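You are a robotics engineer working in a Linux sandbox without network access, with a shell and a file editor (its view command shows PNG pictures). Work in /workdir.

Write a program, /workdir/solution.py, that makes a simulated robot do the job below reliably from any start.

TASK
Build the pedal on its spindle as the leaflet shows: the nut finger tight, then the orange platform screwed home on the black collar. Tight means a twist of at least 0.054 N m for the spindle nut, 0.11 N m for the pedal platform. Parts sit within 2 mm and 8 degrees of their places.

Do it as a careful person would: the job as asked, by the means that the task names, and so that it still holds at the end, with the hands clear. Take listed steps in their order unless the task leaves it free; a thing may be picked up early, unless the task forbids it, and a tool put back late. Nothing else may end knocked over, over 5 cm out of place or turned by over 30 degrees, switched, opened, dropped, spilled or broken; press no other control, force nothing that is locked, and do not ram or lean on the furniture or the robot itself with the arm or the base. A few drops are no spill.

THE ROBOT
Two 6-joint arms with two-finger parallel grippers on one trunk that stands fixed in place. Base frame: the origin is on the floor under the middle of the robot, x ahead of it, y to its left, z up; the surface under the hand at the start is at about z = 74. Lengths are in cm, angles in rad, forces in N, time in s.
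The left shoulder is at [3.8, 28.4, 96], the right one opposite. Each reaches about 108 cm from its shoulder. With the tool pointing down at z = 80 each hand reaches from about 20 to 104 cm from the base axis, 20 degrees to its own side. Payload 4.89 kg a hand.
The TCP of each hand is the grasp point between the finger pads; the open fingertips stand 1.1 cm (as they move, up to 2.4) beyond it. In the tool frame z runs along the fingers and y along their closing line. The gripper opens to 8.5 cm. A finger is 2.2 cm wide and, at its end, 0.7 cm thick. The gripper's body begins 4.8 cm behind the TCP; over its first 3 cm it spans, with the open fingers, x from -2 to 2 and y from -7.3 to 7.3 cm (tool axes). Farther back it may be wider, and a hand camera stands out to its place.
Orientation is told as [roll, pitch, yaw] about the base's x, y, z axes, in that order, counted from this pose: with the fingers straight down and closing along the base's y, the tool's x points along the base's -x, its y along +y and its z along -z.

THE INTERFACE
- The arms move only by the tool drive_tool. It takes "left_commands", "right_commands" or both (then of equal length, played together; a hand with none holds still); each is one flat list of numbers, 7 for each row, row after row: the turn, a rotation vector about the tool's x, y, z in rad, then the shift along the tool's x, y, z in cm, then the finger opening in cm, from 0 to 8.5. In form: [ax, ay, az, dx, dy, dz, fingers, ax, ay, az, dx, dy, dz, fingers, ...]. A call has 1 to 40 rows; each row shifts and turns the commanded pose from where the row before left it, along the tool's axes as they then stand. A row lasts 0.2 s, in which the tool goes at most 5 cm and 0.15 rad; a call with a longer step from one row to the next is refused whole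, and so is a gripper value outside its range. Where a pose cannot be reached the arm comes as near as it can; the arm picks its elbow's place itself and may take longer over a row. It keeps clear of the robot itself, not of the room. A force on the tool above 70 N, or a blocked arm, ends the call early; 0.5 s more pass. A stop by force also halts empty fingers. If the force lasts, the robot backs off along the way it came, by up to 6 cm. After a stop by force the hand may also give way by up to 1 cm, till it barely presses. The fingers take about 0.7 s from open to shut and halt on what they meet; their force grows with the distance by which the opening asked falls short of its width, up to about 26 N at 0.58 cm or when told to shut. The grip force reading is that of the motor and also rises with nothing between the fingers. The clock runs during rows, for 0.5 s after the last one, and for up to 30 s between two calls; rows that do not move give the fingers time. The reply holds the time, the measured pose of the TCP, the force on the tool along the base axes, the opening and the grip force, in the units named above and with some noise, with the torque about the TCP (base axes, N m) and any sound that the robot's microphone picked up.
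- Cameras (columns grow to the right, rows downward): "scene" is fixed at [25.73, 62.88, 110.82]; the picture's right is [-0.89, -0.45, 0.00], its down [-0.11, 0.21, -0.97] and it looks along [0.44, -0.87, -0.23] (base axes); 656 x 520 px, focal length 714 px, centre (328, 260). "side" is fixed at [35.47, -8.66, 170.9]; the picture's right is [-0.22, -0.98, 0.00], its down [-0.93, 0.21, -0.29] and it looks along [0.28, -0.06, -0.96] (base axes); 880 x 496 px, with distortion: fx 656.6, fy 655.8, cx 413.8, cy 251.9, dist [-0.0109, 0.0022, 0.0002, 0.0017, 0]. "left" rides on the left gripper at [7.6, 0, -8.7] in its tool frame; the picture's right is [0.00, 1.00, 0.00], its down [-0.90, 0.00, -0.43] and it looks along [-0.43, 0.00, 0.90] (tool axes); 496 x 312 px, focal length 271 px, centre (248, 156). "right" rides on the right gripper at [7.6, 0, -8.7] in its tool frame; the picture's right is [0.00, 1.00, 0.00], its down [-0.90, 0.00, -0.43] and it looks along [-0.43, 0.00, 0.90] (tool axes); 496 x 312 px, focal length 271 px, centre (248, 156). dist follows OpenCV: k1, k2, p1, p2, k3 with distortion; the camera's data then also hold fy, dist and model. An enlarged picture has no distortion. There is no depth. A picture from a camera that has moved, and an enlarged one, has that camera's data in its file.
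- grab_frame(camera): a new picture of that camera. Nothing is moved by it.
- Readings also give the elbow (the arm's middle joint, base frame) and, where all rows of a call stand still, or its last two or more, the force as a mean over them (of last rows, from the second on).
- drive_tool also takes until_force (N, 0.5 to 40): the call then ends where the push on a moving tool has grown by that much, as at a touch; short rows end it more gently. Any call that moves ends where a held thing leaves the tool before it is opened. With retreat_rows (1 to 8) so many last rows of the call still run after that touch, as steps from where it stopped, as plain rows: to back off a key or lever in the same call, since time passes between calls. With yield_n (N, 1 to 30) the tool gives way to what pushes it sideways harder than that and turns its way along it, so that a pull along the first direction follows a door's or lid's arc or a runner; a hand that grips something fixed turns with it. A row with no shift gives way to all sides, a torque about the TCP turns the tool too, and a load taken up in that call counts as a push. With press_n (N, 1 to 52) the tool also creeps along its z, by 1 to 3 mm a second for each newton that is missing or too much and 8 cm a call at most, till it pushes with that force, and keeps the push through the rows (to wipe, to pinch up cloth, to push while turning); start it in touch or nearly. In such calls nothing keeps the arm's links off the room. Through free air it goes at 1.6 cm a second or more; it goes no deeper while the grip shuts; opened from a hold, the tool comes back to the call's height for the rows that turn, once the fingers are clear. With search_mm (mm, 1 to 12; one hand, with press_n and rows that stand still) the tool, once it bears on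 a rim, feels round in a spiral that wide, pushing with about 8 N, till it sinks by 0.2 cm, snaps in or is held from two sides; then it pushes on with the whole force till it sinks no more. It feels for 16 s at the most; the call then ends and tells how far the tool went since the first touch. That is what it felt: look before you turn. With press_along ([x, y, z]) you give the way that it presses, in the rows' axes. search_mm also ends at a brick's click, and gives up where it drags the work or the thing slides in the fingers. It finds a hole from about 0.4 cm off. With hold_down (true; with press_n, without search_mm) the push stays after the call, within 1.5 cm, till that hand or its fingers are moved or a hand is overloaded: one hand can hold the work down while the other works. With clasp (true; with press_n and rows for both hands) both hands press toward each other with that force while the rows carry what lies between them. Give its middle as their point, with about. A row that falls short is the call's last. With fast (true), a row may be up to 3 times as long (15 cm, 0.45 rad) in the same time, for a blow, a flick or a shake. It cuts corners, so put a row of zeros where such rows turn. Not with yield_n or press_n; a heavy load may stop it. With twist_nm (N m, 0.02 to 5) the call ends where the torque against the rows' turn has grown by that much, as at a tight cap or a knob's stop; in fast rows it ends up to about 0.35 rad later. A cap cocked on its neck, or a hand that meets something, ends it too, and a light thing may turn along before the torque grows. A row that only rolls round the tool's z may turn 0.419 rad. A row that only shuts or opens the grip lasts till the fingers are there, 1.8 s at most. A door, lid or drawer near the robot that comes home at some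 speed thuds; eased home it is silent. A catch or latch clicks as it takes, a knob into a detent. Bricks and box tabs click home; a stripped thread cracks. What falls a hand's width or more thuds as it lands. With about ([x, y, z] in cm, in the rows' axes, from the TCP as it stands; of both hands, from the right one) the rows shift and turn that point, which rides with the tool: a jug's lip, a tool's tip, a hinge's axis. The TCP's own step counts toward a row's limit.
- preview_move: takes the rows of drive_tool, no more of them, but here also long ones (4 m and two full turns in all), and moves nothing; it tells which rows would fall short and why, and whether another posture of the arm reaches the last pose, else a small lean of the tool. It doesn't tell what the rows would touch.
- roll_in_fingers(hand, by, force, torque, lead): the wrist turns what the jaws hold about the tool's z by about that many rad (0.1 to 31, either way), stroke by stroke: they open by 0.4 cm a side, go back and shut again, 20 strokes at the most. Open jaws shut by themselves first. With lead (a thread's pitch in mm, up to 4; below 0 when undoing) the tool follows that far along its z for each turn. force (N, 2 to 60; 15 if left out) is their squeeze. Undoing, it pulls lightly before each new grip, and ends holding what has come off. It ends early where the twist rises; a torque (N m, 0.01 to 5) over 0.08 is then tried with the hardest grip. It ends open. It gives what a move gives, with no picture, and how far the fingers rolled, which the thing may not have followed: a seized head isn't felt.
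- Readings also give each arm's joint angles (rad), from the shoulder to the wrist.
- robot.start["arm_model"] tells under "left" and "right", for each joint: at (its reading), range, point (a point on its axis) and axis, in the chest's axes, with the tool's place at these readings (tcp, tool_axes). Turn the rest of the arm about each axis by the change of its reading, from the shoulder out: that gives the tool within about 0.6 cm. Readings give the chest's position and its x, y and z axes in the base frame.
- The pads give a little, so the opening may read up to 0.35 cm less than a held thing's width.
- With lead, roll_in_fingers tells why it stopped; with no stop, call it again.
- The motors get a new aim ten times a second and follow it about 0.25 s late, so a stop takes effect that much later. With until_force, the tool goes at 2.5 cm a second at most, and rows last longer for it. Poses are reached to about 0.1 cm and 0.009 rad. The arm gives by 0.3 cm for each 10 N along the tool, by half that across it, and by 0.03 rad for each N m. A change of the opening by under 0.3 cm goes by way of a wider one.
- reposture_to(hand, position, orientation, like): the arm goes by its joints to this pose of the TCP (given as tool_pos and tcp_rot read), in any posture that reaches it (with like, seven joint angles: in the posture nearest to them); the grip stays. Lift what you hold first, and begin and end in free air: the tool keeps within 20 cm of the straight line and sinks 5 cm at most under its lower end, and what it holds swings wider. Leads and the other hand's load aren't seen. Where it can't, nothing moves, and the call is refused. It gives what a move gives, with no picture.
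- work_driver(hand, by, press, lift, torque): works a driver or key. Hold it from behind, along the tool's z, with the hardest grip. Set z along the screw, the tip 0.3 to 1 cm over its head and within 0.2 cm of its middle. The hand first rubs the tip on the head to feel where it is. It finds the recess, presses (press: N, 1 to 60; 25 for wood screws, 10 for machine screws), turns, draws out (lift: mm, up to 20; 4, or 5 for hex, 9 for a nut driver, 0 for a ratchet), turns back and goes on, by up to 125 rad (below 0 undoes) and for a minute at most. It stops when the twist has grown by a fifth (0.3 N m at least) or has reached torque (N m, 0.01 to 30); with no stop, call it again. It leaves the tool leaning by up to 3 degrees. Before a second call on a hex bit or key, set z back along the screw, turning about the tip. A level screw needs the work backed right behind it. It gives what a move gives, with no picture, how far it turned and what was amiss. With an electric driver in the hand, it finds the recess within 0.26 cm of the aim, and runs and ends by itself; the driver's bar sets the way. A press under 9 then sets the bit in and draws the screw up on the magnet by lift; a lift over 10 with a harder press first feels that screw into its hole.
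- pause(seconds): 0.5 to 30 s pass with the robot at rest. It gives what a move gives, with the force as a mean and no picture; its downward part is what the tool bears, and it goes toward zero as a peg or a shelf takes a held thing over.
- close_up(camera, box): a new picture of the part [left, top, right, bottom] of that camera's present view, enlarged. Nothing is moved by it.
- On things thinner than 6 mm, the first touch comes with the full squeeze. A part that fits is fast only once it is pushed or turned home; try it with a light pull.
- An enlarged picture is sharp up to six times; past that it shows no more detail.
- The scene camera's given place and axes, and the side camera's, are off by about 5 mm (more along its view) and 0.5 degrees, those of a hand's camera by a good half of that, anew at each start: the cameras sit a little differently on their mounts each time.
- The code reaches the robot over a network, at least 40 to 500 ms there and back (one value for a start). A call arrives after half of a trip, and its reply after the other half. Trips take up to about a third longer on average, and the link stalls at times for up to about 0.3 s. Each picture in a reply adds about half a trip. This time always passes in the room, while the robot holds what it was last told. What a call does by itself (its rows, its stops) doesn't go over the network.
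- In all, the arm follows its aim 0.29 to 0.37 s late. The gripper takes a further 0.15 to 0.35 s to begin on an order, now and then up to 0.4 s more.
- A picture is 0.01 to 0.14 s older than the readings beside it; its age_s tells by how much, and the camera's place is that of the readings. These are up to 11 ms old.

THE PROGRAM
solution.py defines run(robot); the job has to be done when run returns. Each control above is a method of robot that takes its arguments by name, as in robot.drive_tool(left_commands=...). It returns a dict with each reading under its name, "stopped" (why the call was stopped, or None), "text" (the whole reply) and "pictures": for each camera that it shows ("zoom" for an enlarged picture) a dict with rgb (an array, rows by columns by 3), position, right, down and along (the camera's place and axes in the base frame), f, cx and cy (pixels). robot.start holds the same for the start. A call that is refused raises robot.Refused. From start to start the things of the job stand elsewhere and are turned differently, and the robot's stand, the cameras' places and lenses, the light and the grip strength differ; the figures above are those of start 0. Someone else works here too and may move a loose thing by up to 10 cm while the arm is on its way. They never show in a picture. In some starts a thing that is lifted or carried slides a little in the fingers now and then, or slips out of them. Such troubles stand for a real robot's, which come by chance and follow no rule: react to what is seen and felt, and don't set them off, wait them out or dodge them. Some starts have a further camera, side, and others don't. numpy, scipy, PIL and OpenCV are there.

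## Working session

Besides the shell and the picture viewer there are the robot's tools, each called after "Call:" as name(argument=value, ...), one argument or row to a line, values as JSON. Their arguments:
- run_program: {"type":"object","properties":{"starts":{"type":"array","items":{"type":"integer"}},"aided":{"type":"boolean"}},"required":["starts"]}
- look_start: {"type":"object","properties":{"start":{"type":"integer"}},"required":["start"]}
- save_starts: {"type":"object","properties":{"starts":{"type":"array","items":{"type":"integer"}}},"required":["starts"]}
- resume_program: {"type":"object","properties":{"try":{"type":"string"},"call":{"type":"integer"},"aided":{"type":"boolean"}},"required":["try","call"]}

Start 0 reads:
clock: 0.0
left_tool_pos: [51.97, 21.0, 110.44]
left_tcp_rot: [0.0, 0.0, 0.0]
left_contact_force: [0.2, -0.7, -0.3]
left_wrist_torque: [0.0, 0.0, 0.01]
left_finger_gap: 8.55
left_grip_force: 0.0
left_joint angles: [0.161, -0.007, 0.0, 1.676, 1.669, 1.571, 0.161]
left_elbow: [5.57, 41.7, 138.29]
right_tool_pos: [58.81, -34.3, 109.33]
right_tcp_rot: [0.0, 0.0, 0.0]
right_contact_force: [-0.5, -0.2, -0.2]
right_wrist_torque: [-0.02, -0.01, 0.01]
right_finger_gap: 8.53
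right_grip_force: 0.0
right_joint angles: [-0.11, 0.065, 0.0, 1.63, 1.695, 1.571, -0.11]
right_elbow: [8.81, -41.75, 138.24]
chest position: [0.02, -0.01, 96.01]
chest axes: [[1.0, 0.0004, 0.0], [-0.0004, 1.0, 0.0], [0.0, 0.0, 1.0]]
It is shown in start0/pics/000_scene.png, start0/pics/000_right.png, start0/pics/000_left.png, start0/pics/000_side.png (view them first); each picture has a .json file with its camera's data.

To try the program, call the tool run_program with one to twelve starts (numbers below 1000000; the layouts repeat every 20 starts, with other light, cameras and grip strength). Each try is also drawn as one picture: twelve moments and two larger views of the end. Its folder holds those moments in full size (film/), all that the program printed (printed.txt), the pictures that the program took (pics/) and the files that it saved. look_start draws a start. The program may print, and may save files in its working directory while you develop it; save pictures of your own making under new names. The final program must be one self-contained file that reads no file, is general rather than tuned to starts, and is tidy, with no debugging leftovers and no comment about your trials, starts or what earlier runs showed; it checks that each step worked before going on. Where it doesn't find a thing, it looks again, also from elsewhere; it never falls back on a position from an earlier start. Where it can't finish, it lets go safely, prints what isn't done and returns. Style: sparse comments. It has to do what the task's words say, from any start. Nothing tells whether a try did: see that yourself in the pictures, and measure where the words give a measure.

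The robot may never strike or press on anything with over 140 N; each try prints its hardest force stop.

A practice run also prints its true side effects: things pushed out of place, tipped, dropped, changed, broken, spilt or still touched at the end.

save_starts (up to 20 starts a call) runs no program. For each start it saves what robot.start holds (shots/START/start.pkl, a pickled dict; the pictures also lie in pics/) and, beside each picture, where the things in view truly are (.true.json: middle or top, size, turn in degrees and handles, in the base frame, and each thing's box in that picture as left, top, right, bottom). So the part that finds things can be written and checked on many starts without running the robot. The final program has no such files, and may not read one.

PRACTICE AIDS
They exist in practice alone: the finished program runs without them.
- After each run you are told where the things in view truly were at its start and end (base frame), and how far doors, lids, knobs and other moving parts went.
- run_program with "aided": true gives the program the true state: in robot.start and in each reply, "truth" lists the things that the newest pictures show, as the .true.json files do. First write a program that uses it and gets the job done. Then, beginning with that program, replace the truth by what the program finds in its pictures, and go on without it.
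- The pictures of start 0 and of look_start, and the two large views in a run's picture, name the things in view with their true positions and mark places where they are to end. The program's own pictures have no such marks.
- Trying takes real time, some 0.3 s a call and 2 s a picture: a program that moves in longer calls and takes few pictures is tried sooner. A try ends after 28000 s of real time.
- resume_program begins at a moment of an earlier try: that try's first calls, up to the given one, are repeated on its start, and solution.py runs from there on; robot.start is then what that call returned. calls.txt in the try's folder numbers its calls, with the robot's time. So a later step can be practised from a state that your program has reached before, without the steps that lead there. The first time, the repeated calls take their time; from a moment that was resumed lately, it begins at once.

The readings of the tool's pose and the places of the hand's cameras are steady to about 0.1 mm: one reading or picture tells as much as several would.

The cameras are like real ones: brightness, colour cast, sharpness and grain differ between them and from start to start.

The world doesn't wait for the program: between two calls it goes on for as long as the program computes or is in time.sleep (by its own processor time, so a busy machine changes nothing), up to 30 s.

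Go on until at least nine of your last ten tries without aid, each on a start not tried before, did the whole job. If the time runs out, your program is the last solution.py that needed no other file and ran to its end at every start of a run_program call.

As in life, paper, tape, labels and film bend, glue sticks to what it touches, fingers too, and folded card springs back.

```bash
cd /workdir; ls -laR . | head -50; for f in start0/pics/*.json; do echo $f; cat $f; echo; done; nproc; free -g; python3 -c "import cv2, scipy, numpy; print(cv2.__version__, scipy.__version__, numpy.__version__)"; pip list 2>/dev/null
```

```text
.:
total 16
drwxr-xr-x  4 agent agent 4096 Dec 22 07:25 .
drwxr-xr-x 22 root  root  4096 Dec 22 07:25 ..
drwxr-xr-x  2 agent agent 4096 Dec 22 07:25 pics
drwxr-xr-x  3 agent agent 4096 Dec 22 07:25 start0

./pics:
total 8
drwxr-xr-x 2 agent agent 4096 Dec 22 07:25 .
drwxr-xr-x 4 agent agent 4096 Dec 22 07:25 ..

./start0:
total 12
drwxr-xr-x 3 agent agent 4096 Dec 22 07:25 .
drwxr-xr-x 4 agent agent 4096 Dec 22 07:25 ..
drwxr-xr-x 2 agent agent 4096 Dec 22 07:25 pics

./start0/pics:
total 1404
drwxr-xr-x 2 agent agent   4096 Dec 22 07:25 .
drwxr-xr-x 3 agent agent   4096 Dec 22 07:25 ..
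-rw-r--r-- 1 agent agent    192 Jan  1  1970 000_left.json
-rw-r--r-- 1 agent agent 189669 Jan  1  1970 000_left.png
-rw-r--r-- 1 agent agent    192 Jan  1  1970 000_right.json
-rw-r--r-- 1 agent agent 204083 Jan  1  1970 000_right.png
-rw-r--r-- 1 agent agent    197 Jan  1  1970 000_scene.json
-rw-r--r-- 1 agent agent 478760 Jan  1  1970 000_scene.png
-rw-r--r-- 1 agent agent    274 Jan  1  1970 000_side.json
-rw-r--r-- 1 agent agent 534512 Jan  1  1970 000_side.png
start0/pics/000_left.json
{"position": [44.24, 20.93, 119.06], "right": [-0.0009, 1.0, 0.0006], "down": [0.9021, 0.0005, 0.4315], "along": [0.4315, 0.001, -0.9021], "f": 271.0, "cx": 248.0, "cy": 156.0, "age_s": 0.112}
start0/pics/000_right.json
{"position": [51.18, -34.18, 118.09], "right": [-0.0006, 1.0, 0.0009], "down": [0.902, 0.0002, 0.4316], "along": [0.4316, 0.0011, -0.902], "f": 271.0, "cx": 248.0, "cy": 156.0, "age_s": 0.109}
start0/pics/000_scene.json
{"position": [25.73, 62.88, 110.82], "right": [-0.8918, -0.4525, 0.0], "down": [-0.1052, 0.2073, -0.9726], "along": [0.4401, -0.8673, -0.2325], "f": 714.3, "cx": 328.0, "cy": 260.0, "age_s": 0.135}
start0/pics/000_side.json
{"position": [35.47, -8.66, 170.9], "right": [-0.2214, -0.9752, 0.0], "down": [-0.9328, 0.2118, -0.2917], "along": [0.2845, -0.0646, -0.9565], "f": 656.6, "cx": 413.8, "cy": 251.9, "fy": 655.8, "dist": [-0.0109, 0.0022, 0.0002, 0.0017, 0], "model": "radial", "age_s": 0.111}
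2
               total        used        free      shared  buff/cache   available
Mem:               3           0           3           0           0           3
Swap:              0           0           0
4.12.0 1.16.1 2.3.5
```

View /workdir/start0/pics/000_scene.png

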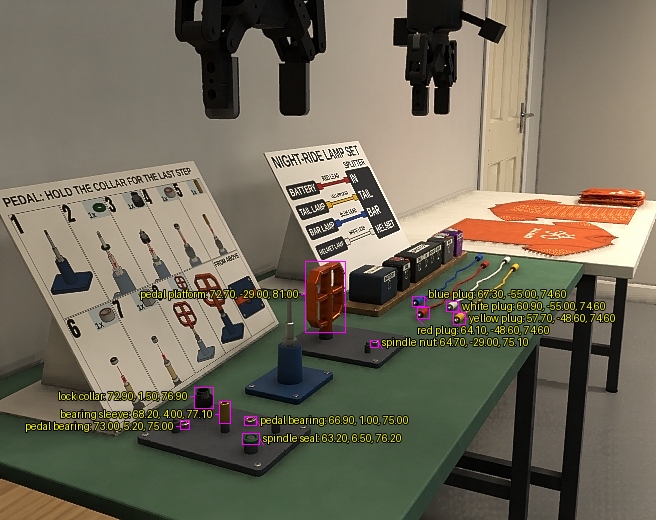

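View /workdir/start0/pics/000_right.png

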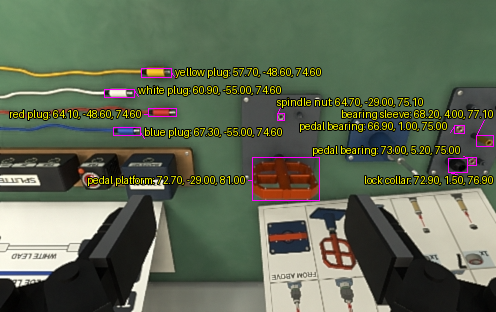

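View /workdir/start0/pics/000_left.png

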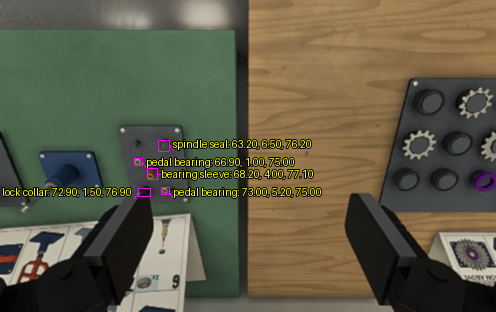

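View /workdir/start0/pics/000_side.png

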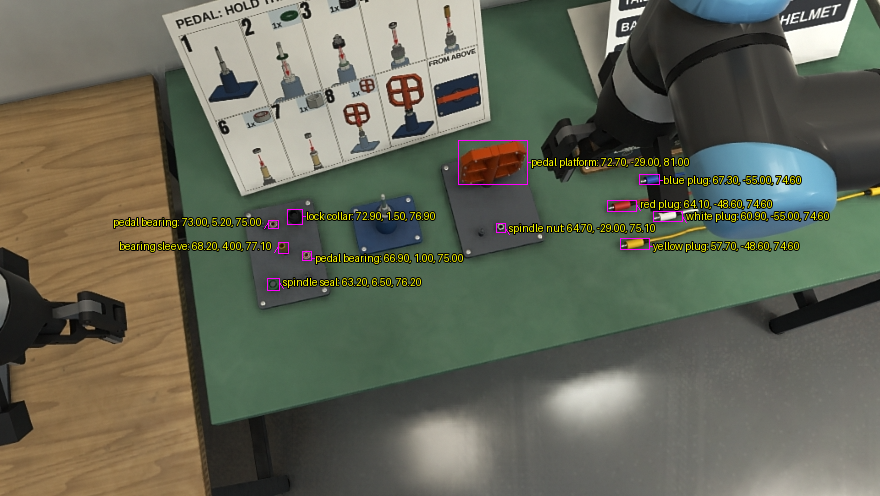

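Call:
save_starts(
  starts=[0,1,2,3,4,5,6,7,8,9,10,11,12,13,14,15,16,17,18,19],
)

```text
shots/0: start.pkl, pics/000_scene.true.json, pics/000_right.true.json, pics/000_left.true.json, pics/000_side.true.json
shots/1: start.pkl, pics/000_scene.true.json, pics/000_right.true.json, pics/000_left.true.json, pics/000_side.true.json
shots/2: start.pkl, pics/000_scene.true.json, pics/000_right.true.json, pics/000_left.true.json, pics/000_side.true.json
shots/3: start.pkl, pics/000_scene.true.json, pics/000_right.true.json, pics/000_left.true.json, pics/000_side.true.json
shots/4: start.pkl, pics/000_scene.true.json, pics/000_right.true.json, pics/000_left.true.json, pics/000_side.true.json
shots/5: start.pkl, pics/000_scene.true.json, pics/000_right.true.json, pics/000_left.true.json, pics/000_side.true.json
shots/6: start.pkl, pics/000_scene.true.json, pics/000_right.true.json, pics/000_left.true.json, pics/000_side.true.json
shots/7: start.pkl, pics/000_scene.true.json, pics/000_right.true.json, pics/000_left.true.json, pics/000_side.true.json
shots/8: start.pkl, pics/000_scene.true.json, pics/000_right.true.json, pics/000_left.true.json, pics/000_side.true.json
shots/9: start.pkl, pics/000_scene.true.json, pics/000_right.true.json, pics/000_left.true.json, pics/000_side.true.json
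shots/10: start.pkl, pics/000_scene.true.json, pics/000_right.true.json, pics/000_left.true.json, pics/000_side.true.json
shots/11: start.pkl, pics/000_scene.true.json, pics/000_right.true.json, pics/000_left.true.json, pics/000_side.true.json
shots/12: start.pkl, pics/000_scene.true.json, pics/000_right.true.json, pics/000_left.true.json, pics/000_side.true.json
shots/13: start.pkl, pics/000_scene.true.json, pics/000_right.true.json, pics/000_left.true.json, pics/000_side.true.json
shots/14: start.pkl, pics/000_scene.true.json, pics/000_right.true.json, pics/000_left.true.json, pics/000_side.true.json
shots/15: start.pkl, pics/000_scene.true.json, pics/000_right.true.json, pics/000_left.true.json, pics/000_side.true.json
shots/16: start.pkl, pics/000_scene.true.json, pics/000_right.true.json, pics/000_left.true.json, pics/000_side.true.json
shots/17: start.pkl, pics/000_scene.true.json, pics/000_right.true.json, pics/000_left.true.json, pics/000_side.true.json
shots/18: start.pkl, pics/000_scene.true.json, pics/000_right.true.json, pics/000_left.true.json, pics/000_side.true.json
shots/19: start.pkl, pics/000_scene.true.json, pics/000_right.true.json, pics/000_left.true.json, pics/000_side.true.json
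```

```bash
cd /workdir; cat > solution.py <<'EOF'
import numpy as np
def run(robot):
    print({k:(v if k not in('pictures',) else list(v)) for k,v in robot.start.items()})
    print([m for m in dir(robot) if not m.startswith('_')])
    for cam,box in [('scene',[0,150,140,300]),('scene',[100,150,240,300]),('scene',[0,290,140,440]),('scene',[120,230,280,390]),('scene',[160,360,290,470]),('scene',[230,250,390,410]),
                    ('side',[160,0,330,110]),('side',[320,0,490,110]),('side',[190,80,360,200]),('side',[330,40,500,160]),('side',[230,190,350,310]),('side',[340,130,550,270])]:
        r=robot.close_up(camera=cam,box=box)
        print(r['text'])
        p=r['pictures']['zoom']
        print({k:(v if k!='rgb' else v.shape) for k,v in p.items()})
EOF
```

```text
(no output)
```

Call:
run_program(
  starts=[0],
  aided=true,
)

```text
start 0: the program ran to its end; ended at 2 s after 12 calls; force stops 0; side effects: none; picture: runs/002_start0/film.png
truly, at the start (base frame, cm): spindle seal middle [63.2, 6.5, 76.2], turned -90.0 degrees; lock collar middle [72.9, 1.5, 76.9], turned -95.0 degrees; pedal bearing middle [66.9, 1.0, 75.0], turned -82.0 degrees; pedal bearing middle [73.0, 5.2, 75.0], turned -80.0 degrees; bearing sleeve middle [68.2, 4.0, 77.1], turned -90.0 degrees; spindle nut middle [64.7, -29.0, 75.1], turned -90.0 degrees; pedal platform middle [72.7, -29.0, 81.0], turned -90.0 degrees; yellow plug middle [57.7, -48.6, 74.6], turned 0.0 degrees; red plug middle [64.1, -48.6, 74.6], turned 0.0 degrees; white plug middle [60.9, -55.0, 74.6], turned 0.0 degrees; blue plug middle [67.3, -55.0, 74.6], turned 0.0 degrees
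truly, at the end (base frame, cm): spindle seal middle [63.2, 6.5, 76.2], turned -90.0 degrees; lock collar middle [72.9, 1.5, 76.9], turned -95.0 degrees; pedal bearing middle [66.9, 1.0, 75.0], turned -82.0 degrees; pedal bearing middle [73.0, 5.2, 75.0], turned -80.0 degrees; bearing sleeve middle [68.2, 4.0, 77.1], turned -90.0 degrees; spindle nut middle [64.7, -29.0, 75.1], turned -90.0 degrees; pedal platform middle [72.7, -29.0, 81.0], turned -90.0 degrees; yellow plug middle [57.7, -48.6, 74.6], turned 0.0 degrees; red plug middle [64.1, -48.6, 74.6], turned 0.0 degrees; white plug middle [60.9, -55.0, 74.6], turned 0.0 degrees; blue plug middle [67.3, -55.0, 74.6], turned 0.0 degrees
': 2321.6, 'cx': 744.0, 'cy': 97.5, 'age_s': 0.121, 'rgb': (520, 656, 3)}
4.73 times; it has an f, cx and cy of its own
{'position': array([ 25.73,  62.88, 110.82]), 'right': array([-0.8918, -0.4525,  0.    ]), 'down': array([-0.1052,  0.2073, -0.9726]), 'along': array([ 0.4401, -0.8673, -0.2325]), 'f': 3376.9, 'cx': 814.9, 'cy': -472.7, 'age_s': 0.132, 'rgb': (520, 656, 3)}
3.25 times; it has an f, cx and cy of its own
{'position': array([ 25.73,  62.88, 110.82]), 'right': array([-0.8918, -0.4525,  0.    ]), 'down': array([-0.1052,  0.2073, -0.9726]), 'along': array([ 0.4401, -0.8673, -0.2325]), 'f': 2321.6, 'cx': 386.5, 'cy': 32.5, 'age_s': 0.119, 'rgb': (520, 656, 3)}
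4.48 times; it has an f, cx and cy of its own
{'position': array([ 35.47,  -8.66, 170.9 ]), 'right': array([-0.2214, -0.9752,  0.    ]), 'down': array([-0.9328,  0.2118, -0.2917]), 'along': array([ 0.2845, -0.0646, -0.9565]), 'f': 2939.6, 'cx': 1199.5, 'cy': 1134.3, 'age_s': 0.138, 'rgb': (497, 880, 3)}
4.49 times; it has an f, cx and cy of its own
{'position': array([ 35.47,  -8.66, 170.9 ]), 'right': array([-0.2214, -0.9752,  0.    ]), 'down': array([-0.9328,  0.2118, -0.2917]), 'along': array([ 0.2845, -0.0646, -0.9565]), 'f': 2948.6, 'cx': 480.4, 'cy': 1135.4, 'age_s': 0.136, 'rgb': (497, 880, 3)}
4.12 times; it has an f, cx and cy of its own
{'position': array([ 35.47,  -8.66, 170.9 ]), 'right': array([-0.2214, -0.9752,  0.    ]), 'down': array([-0.9328,  0.2118, -0.2917]), 'along': array([ 0.2845, -0.0646, -0.9565]), 'f': 2704.4, 'cx': 1013.6, 'cy': 711.2, 'age_s': 0.11, 'rgb': (497, 880, 3)}
4.13 times; it has an f, cx and cy of its own
{'position': array([ 35.47,  -8.66, 170.9 ]), 'right': array([-0.2214, -0.9752,  0.    ]), 'down': array([-0.9328,  0.2118, -0.2917]), 'along': array([ 0.2845, -0.0646, -0.9565]), 'f': 2710.1, 'cx': 435.5, 'cy': 877.2, 'age_s': 0.13, 'rgb': (497, 880, 3)}
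4.13 times; it has an f, cx and cy of its own
{'position': array([ 35.47,  -8.66, 170.9 ]), 'right': array([-0.2214, -0.9752,  0.    ]), 'down': array([-0.9328,  0.2118, -0.2917]), 'along': array([ 0.2845, -0.0646, -0.9565]), 'f': 2712.1, 'cx': 952.2, 'cy': 256.5, 'age_s': 0.127, 'rgb': (497, 880, 3)}
3.54 times; it has an f, cx and cy of its own
{'position': array([ 35.47,  -8.66, 170.9 ]), 'right': array([-0.2214, -0.9752,  0.    ]), 'down': array([-0.9328,  0.2118, -0.2917]), 'along': array([ 0.2845, -0.0646, -0.9565]), 'f': 2327.2, 'cx': 329.7, 'cy': 433.0, 'age_s': 0.135, 'rgb': (497, 880, 3)}
```

```bash
cd /workdir; ls -R runs | head -60; head -c 6000 runs/002_start0/printed.txt; echo; cat shots/0/pics/000_scene.true.json; cat runs/002_start0/calls.txt
```

```text
runs:
002_start0

runs/002_start0:
calls.txt
film
film.png
pics
printed.txt
solution.py

runs/002_start0/film:
00_0s.png
01_0s.png
02_0s.png
03_0s.png
04_0s.png
05_0s.png
06_2s.png
07_2s.png
08_2s.png
09_2s.png
10_2s.png
11_2s.png

runs/002_start0/pics:
000_left.json
000_left.png
000_right.json
000_right.png
000_scene.json
000_scene.png
000_side.json
000_side.png
001_zoom.json
001_zoom.png
002_zoom.json
002_zoom.png
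003_zoom.json
003_zoom.png
004_zoom.json
004_zoom.png
005_zoom.json
005_zoom.png
006_zoom.json
006_zoom.png
007_zoom.json
007_zoom.png
008_zoom.json
008_zoom.png
009_zoom.json
009_zoom.png
010_zoom.json
010_zoom.png
011_zoom.json
011_zoom.png
012_zoom.json
012_zoom.png
{'stopped': None, 'text': 'clock: 0.0\nleft_tool_pos: [51.97, 21.0, 110.44]\nleft_tcp_rot: [0.0, 0.0, 0.0]\nleft_contact_force: [0.2, -0.7, -0.3]\nleft_wrist_torque: [0.0, 0.0, 0.01]\nleft_finger_gap: 8.55\nleft_grip_force: 0.0\nleft_joint angles: [0.161, -0.007, 0.0, 1.676, 1.669, 1.571, 0.161]\nleft_elbow: [5.57, 41.7, 138.29]\nright_tool_pos: [58.81, -34.3, 109.33]\nright_tcp_rot: [0.0, 0.0, 0.0]\nright_contact_force: [-0.5, -0.2, -0.2]\nright_wrist_torque: [-0.02, -0.01, 0.01]\nright_finger_gap: 8.53\nright_grip_force: 0.0\nright_joint angles: [-0.11, 0.065, 0.0, 1.63, 1.695, 1.571, -0.11]\nright_elbow: [8.81, -41.75, 138.24]\nchest position: [0.02, -0.01, 96.01]\nchest axes: [[1.0, 0.0004, 0.0], [-0.0004, 1.0, 0.0], [0.0, 0.0, 1.0]]', 'clock': 0.0, 'left_tool_pos': [51.97, 21.0, 110.44], 'left_tcp_rot': [0.0, 0.0, 0.0], 'left_contact_force': [0.2, -0.7, -0.3], 'left_wrist_torque': [0.0, 0.0, 0.01], 'left_finger_gap': 8.55, 'left_grip_force': 0.0, 'left_joint angles': [0.161, -0.007, 0.0, 1.676, 1.669, 1.571, 0.161], 'left_elbow': [5.57, 41.7, 138.29], 'right_tool_pos': [58.81, -34.3, 109.33], 'right_tcp_rot': [0.0, 0.0, 0.0], 'right_contact_force': [-0.5, -0.2, -0.2], 'right_wrist_torque': [-0.02, -0.01, 0.01], 'right_finger_gap': 8.53, 'right_grip_force': 0.0, 'right_joint angles': [-0.11, 0.065, 0.0, 1.63, 1.695, 1.571, -0.11], 'right_elbow': [8.81, -41.75, 138.24], 'chest position': [0.02, -0.01, 96.01], 'chest axes': [[1.0, 0.0004, 0.0], [-0.0004, 1.0, 0.0], [0.0, 0.0, 1.0]], 'truth': [{'name': 'spindle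 seal', 'centre': [63.2, 6.5, 76.2], 'size': [1.8, 1.8, 0.4], 'yaw': -90.0, 'tilt': 0, 'foot_top_z': [76.0, 76.4]}, {'name': 'lock collar', 'centre': [72.9, 1.5, 76.9], 'size': [2.2, 2.2, 1.8], 'yaw': -95.0, 'tilt': 0, 'foot_top_z': [76.0, 77.8]}, {'name': 'pedal bearing', 'centre': [66.9, 1.0, 75.0], 'size': [1.3, 1.3, 0.5], 'yaw': -82.0, 'tilt': 0, 'foot_top_z': [74.8, 75.3]}, {'name': 'pedal bearing', 'centre': [73.0, 5.2, 75.0], 'size': [1.3, 1.3, 0.5], 'yaw': -80.0, 'tilt': 0, 'foot_top_z': [74.8, 75.3]}, {'name': 'bearing sleeve', 'centre': [68.2, 4.0, 77.1], 'size': [1.0, 1.0, 2.2], 'yaw': -90.0, 'tilt': 0, 'foot_top_z': [76.0, 78.2]}, {'name': 'spindle nut', 'centre': [64.7, -29.0, 75.1], 'size': [1.0, 1.2, 0.7], 'yaw': -90.0, 'tilt': 0, 'foot_top_z': [74.8, 75.5]}, {'name': 'pedal platform', 'centre': [72.7, -29.0, 81.0], 'size': [9.5, 2.0, 10.1], 'yaw': -90.0, 'tilt': 0, 'foot_top_z': [76.0, 86.1]}, {'name': 'yellow plug', 'centre': [57.7, -48.6, 74.6], 'size': [1.3, 1.3, 4.6], 'yaw': 0.0, 'tilt': 90, 'foot_top_z': [73.9, 75.4]}, {'name': 'red plug', 'centre': [64.1, -48.6, 74.6], 'size': [1.3, 1.3, 4.6], 'yaw': 0.0, 'tilt': 90, 'foot_top_z': [73.9, 75.4]}, {'name': 'white plug', 'centre': [60.9, -55.0, 74.6], 'size': [1.3, 1.3, 4.6], 'yaw': 0.0, 'tilt': 90, 'foot_top_z': [73.9, 75.4]}, {'name': 'blue plug', 'centre': [67.3, -55.0, 74.6], 'size': [1.3, 1.3, 4.6], 'yaw': 0.0, 'tilt': 90, 'foot_top_z': [73.9, 75.4]}], 'pictures': ['scene', 'right', 'left', 'side'], 'arm_model': {'left': {'at': [0.1604, -0.00628, 0.0, 1.67517, 1.66906, 1.5708, 0.16092], 'range': [[-2.96706, 2.96706], [-1.65806, 1.95477], [0.0, 0.0], [0.03491, 2.86234], [-1.15192, 4.76475], [-2.96706, 2.96706], [-3.05433, 3.05433]], 'point': [[6.0, 42.0, 0.0], [3.8, 28.38, 0.0], [3.8, 28.38, 0.0],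 [5.63, 41.35, 42.5], [44.14, 35.12, 38.65], [42.11, 22.58, 38.65], [51.98, 20.98, 28.65]], 'axis': [[0.0, 0.0, -1.0], [0.1598, 0.9872, 0.0], [0.0, 0.0, 0.0], [0.1598, 0.9872, 0.0], [-0.1598, -0.9872, 0.0], [0.9872, -0.1598, 0.0], [0.0, 0.0001, 1.0]], 'slides': [False, False, False, False, False, False, False], 'tcp': [51.98, 20.98, 14.45], 'tool_axes': [[-1.0, -0.0004, 0.0], [-0.0004, 1.0, -0.0001], [0.0, -0.0001, -1.0]]}, 'right': {'at': [-0.10926, 0.06475, 0.0, 1.63031, 1.69489, 1.57097, -0.10961], 'range': [[-2.96706, 2.96706], [-1.65806, 1.95477], [0.0, 0.0], [0.03491, 2.86234], [-1.15192, 4.76475], [-2.96706, 2.96706], [-3.05433, 3.05433]], 'point': [[6.0, -42.0, 0.0], [7.5, -28.28, 0.0], [7.5, -28.28, 0.0], [8.81, -41.6, 42.41], [47.48, -45.84, 37.56], [48.86, -33.22, 37.56], [58.8, -34.31, 27.56]], 'axis': [[0.0, 0.0, 1.0], [0.109, 0.994, 0.0], [0.0, 0.0, 0.0], [0.109, 0.994, 0.0], [-0.109, -0.994, 0.0], [-0.994, 0.109, 0.0001], [-0.0001, -0.0001, -1.0]], 'slides': [False, False, False, False, False, False, False], 'tcp': [58.8, -34.31, 13.35], 'tool_axes': [[-1.0, -0.0003, 0.0001], [-0.0003, 1.0, -0.0001], [-0.0001, -0.0001, -1.0]]}}}
['Refused', 'start']
3.47 times; it has an f, cx and cy of its own
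{'position': array([ 25.73,  62.88, 110.82]), 'right': array([-0.8918, -0.4525,  0.    ]), 'down': array([-0.1052,  0.2073, -0.9726]), 'along': array([ 0.4401, -0.8673, -0.2325]), 'f': 2476.4, 'cx': 1137.1, 'cy': 381.3, 'age_s': 0.139, 'rgb': (520, 656, 3)}
3.47 times; it has an f, cx and cy of its own
{'position': array([ 25.73,  62.88, 110.82]), 'right': array([-0.8918, -0.4525,  0.    ]), 'down': array([-0.1052,  0.2073, -0.9726]), 'along': array([ 0.4401, -0.8673, -0.2325]), 'f': 2476.4, 'cx': 875.7, 'cy': 381.3, 'age_s': 0.126, 'rgb': (520, 656, 3)}
3.47 times; it has an f, cx and cy of its own
{'position': array([ 25.73,  62.88, 110.82]), 'right': array([-0.8918, -0.4525,  0.    ]), 'down': array([-0.1052,  0.2073, -0.9726]), 'along': array([ 0.4401, -0.8673, -0.2325]), 'f': 2476.4, 'cx': 1137.1, 'cy': -104.0, 'age_s': 0.134, 'rgb': (520, 656, 3)}
3.25 times; it has an f, cx and cy of its own
{'position': array([ 25.73,  62.88, 110.82]), 'right': array([-0.8918, -0.4525,  0.    ]), 'down': array([-0.1052,  0.2073, -0.9726]), 'along': array([ 0.4401, -0.8673, -0.2325]), 'f': 2321.6, 'cx': 744.0, 'cy': 97.5, 'age_s': 0.121, 'rgb': (520, 656, 3)}
4.73 times; it has an f, cx and cy of its own
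{'position': array([ 25.73,  62.88, 110.82]), 'right': array([-0.8918, -0.4525,  0.    ]), 'down': array([-0.1052,  0.2073, -0.9726]), 'along': array([ 0.4401, -0.8673, -0.2325]), 'f': 3376.9, 'cx': 814.9, 'cy': -472.7, 
{"time_s": 0.0, "things": [{"name": "spindle seal", "centre": [63.2, 6.5, 76.2], "size": [1.8, 1.8, 0.4], "yaw": -90.0, "tilt": 0, "foot_top_z": [76.0, 76.4], "box": [242, 433, 259, 444]}, {"name": "lock collar", "centre": [72.9, 1.5, 76.9], "size": [2.2, 2.2, 1.8], "yaw": -95.0, "tilt": 0, "foot_top_z": [76.0, 77.8], "box": [194, 387, 213, 408]}, {"name": "pedal bearing", "centre": [66.9, 1.0, 75.0], "size": [1.3, 1.3, 0.5], "yaw": -82.0, "tilt": 0, "foot_top_z": [74.8, 75.3], "box": [244, 416, 256, 425]}, {"name": "pedal bearing", "centre": [73.0, 5.2, 75.0], "size": [1.3, 1.3, 0.5], "yaw": -80.0, "tilt": 0, "foot_top_z": [74.8, 75.3], "box": [180, 420, 189, 429]}, {"name": "bearing sleeve", "centre": [68.2, 4.0, 77.1], "size": [1.0, 1.0, 2.2], "yaw": -90.0, "tilt": 0, "foot_top_z": [76.0, 78.2], "box": [219, 401, 230, 423]}, {"name": "spindle nut", "centre": [64.7, -29.0, 75.1], "size": [1.0, 1.2, 0.7], "yaw": -90.0, "tilt": 0, "foot_top_z": [74.8, 75.5], "box": [370, 340, 378, 347]}, {"name": "pedal platform", "centre": [72.7, -29.0, 81.0], "size": [9.5, 2.0, 10.1], "yaw": -90.0, "tilt": 0, "foot_top_z": [76.0, 86.1], "box": [305, 261, 345, 332]}, {"name": "yellow plug", "centre": [57.7, -48.6, 74.6], "size": [1.3, 1.3, 4.6], "yaw": 0.0, "tilt": 90, "foot_top_z": [73.9, 75.4], "box": [453, 312, 465, 324]}, {"name": "red plug", "centre": [64.1, -48.6, 74.6], "size": [1.3, 1.3, 4.6], "yaw": 0.0, "tilt": 90, "foot_top_z": [73.9, 75.4], "box": [417, 307, 429, 318]}, {"name": "white plug", "centre": [60.9, -55.0, 74.6], "size": [1.3, 1.3, 4.6], "yaw": 0.0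, "tilt": 90, "foot_top_z": [73.9, 75.4], "box": [446, 301, 458, 311]}, {"name": "blue plug", "centre": [67.3, -55.0, 74.6], "size": [1.3, 1.3, 4.6], "yaw": 0.0, "tilt": 90, "foot_top_z": [73.9, 75.4], "box": [412, 296, 424, 306]}]}1 0.1 s close_up
2 0.2 s close_up
3 0.3 s close_up
4 0.5 s close_up
5 0.6 s close_up
6 0.7 s close_up
7 0.8 s close_up
8 0.9 s close_up
9 1.1 s close_up
10 1.2 s close_up
11 1.3 s close_up
12 1.4 s close_up
```

```bash
cd /workdir; mkdir -p tools view; cat > tools/mont.py <<'EOF'
import sys, cv2, numpy as np
def mont(files, out, cols=3, scale=1.0):
    ims=[cv2.imread(f) if isinstance(f,str) else f for f in files]
    ims=[cv2.resize(i,None,fx=scale,fy=scale,interpolation=cv2.INTER_AREA if scale<1 else cv2.INTER_CUBIC) for i in ims]
    h=max(i.shape[0] for i in ims); w=max(i.shape[1] for i in ims)
    rows=(len(ims)+cols-1)//cols
    M=np.zeros((rows*h,cols*w,3),np.uint8)
    for k,i in enumerate(ims):
        r,c=divmod(k,cols); M[r*h:r*h+i.shape[0],c*w:c*w+i.shape[1]]=i
        if isinstance(files[k],str):
            cv2.putText(M,'/'.join(files[k].split('/')[-3::2])[-28:],(c*w+3,r*h+12),0,0.42,(0,255,255),1)
    cv2.imwrite(out,M)
if __name__=='__main__':
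    mont(sys.argv[4:],sys.argv[1],int(sys.argv[2]),float(sys.argv[3]))
EOF
python3 tools/mont.py view/a.png 3 1 runs/002_start0/pics/00[1-6]_zoom.png
python3 tools/mont.py view/b.png 2 1 runs/002_start0/pics/00[7-9]_zoom.png runs/002_start0/pics/01*_zoom.png
```

```text
(no output)
```

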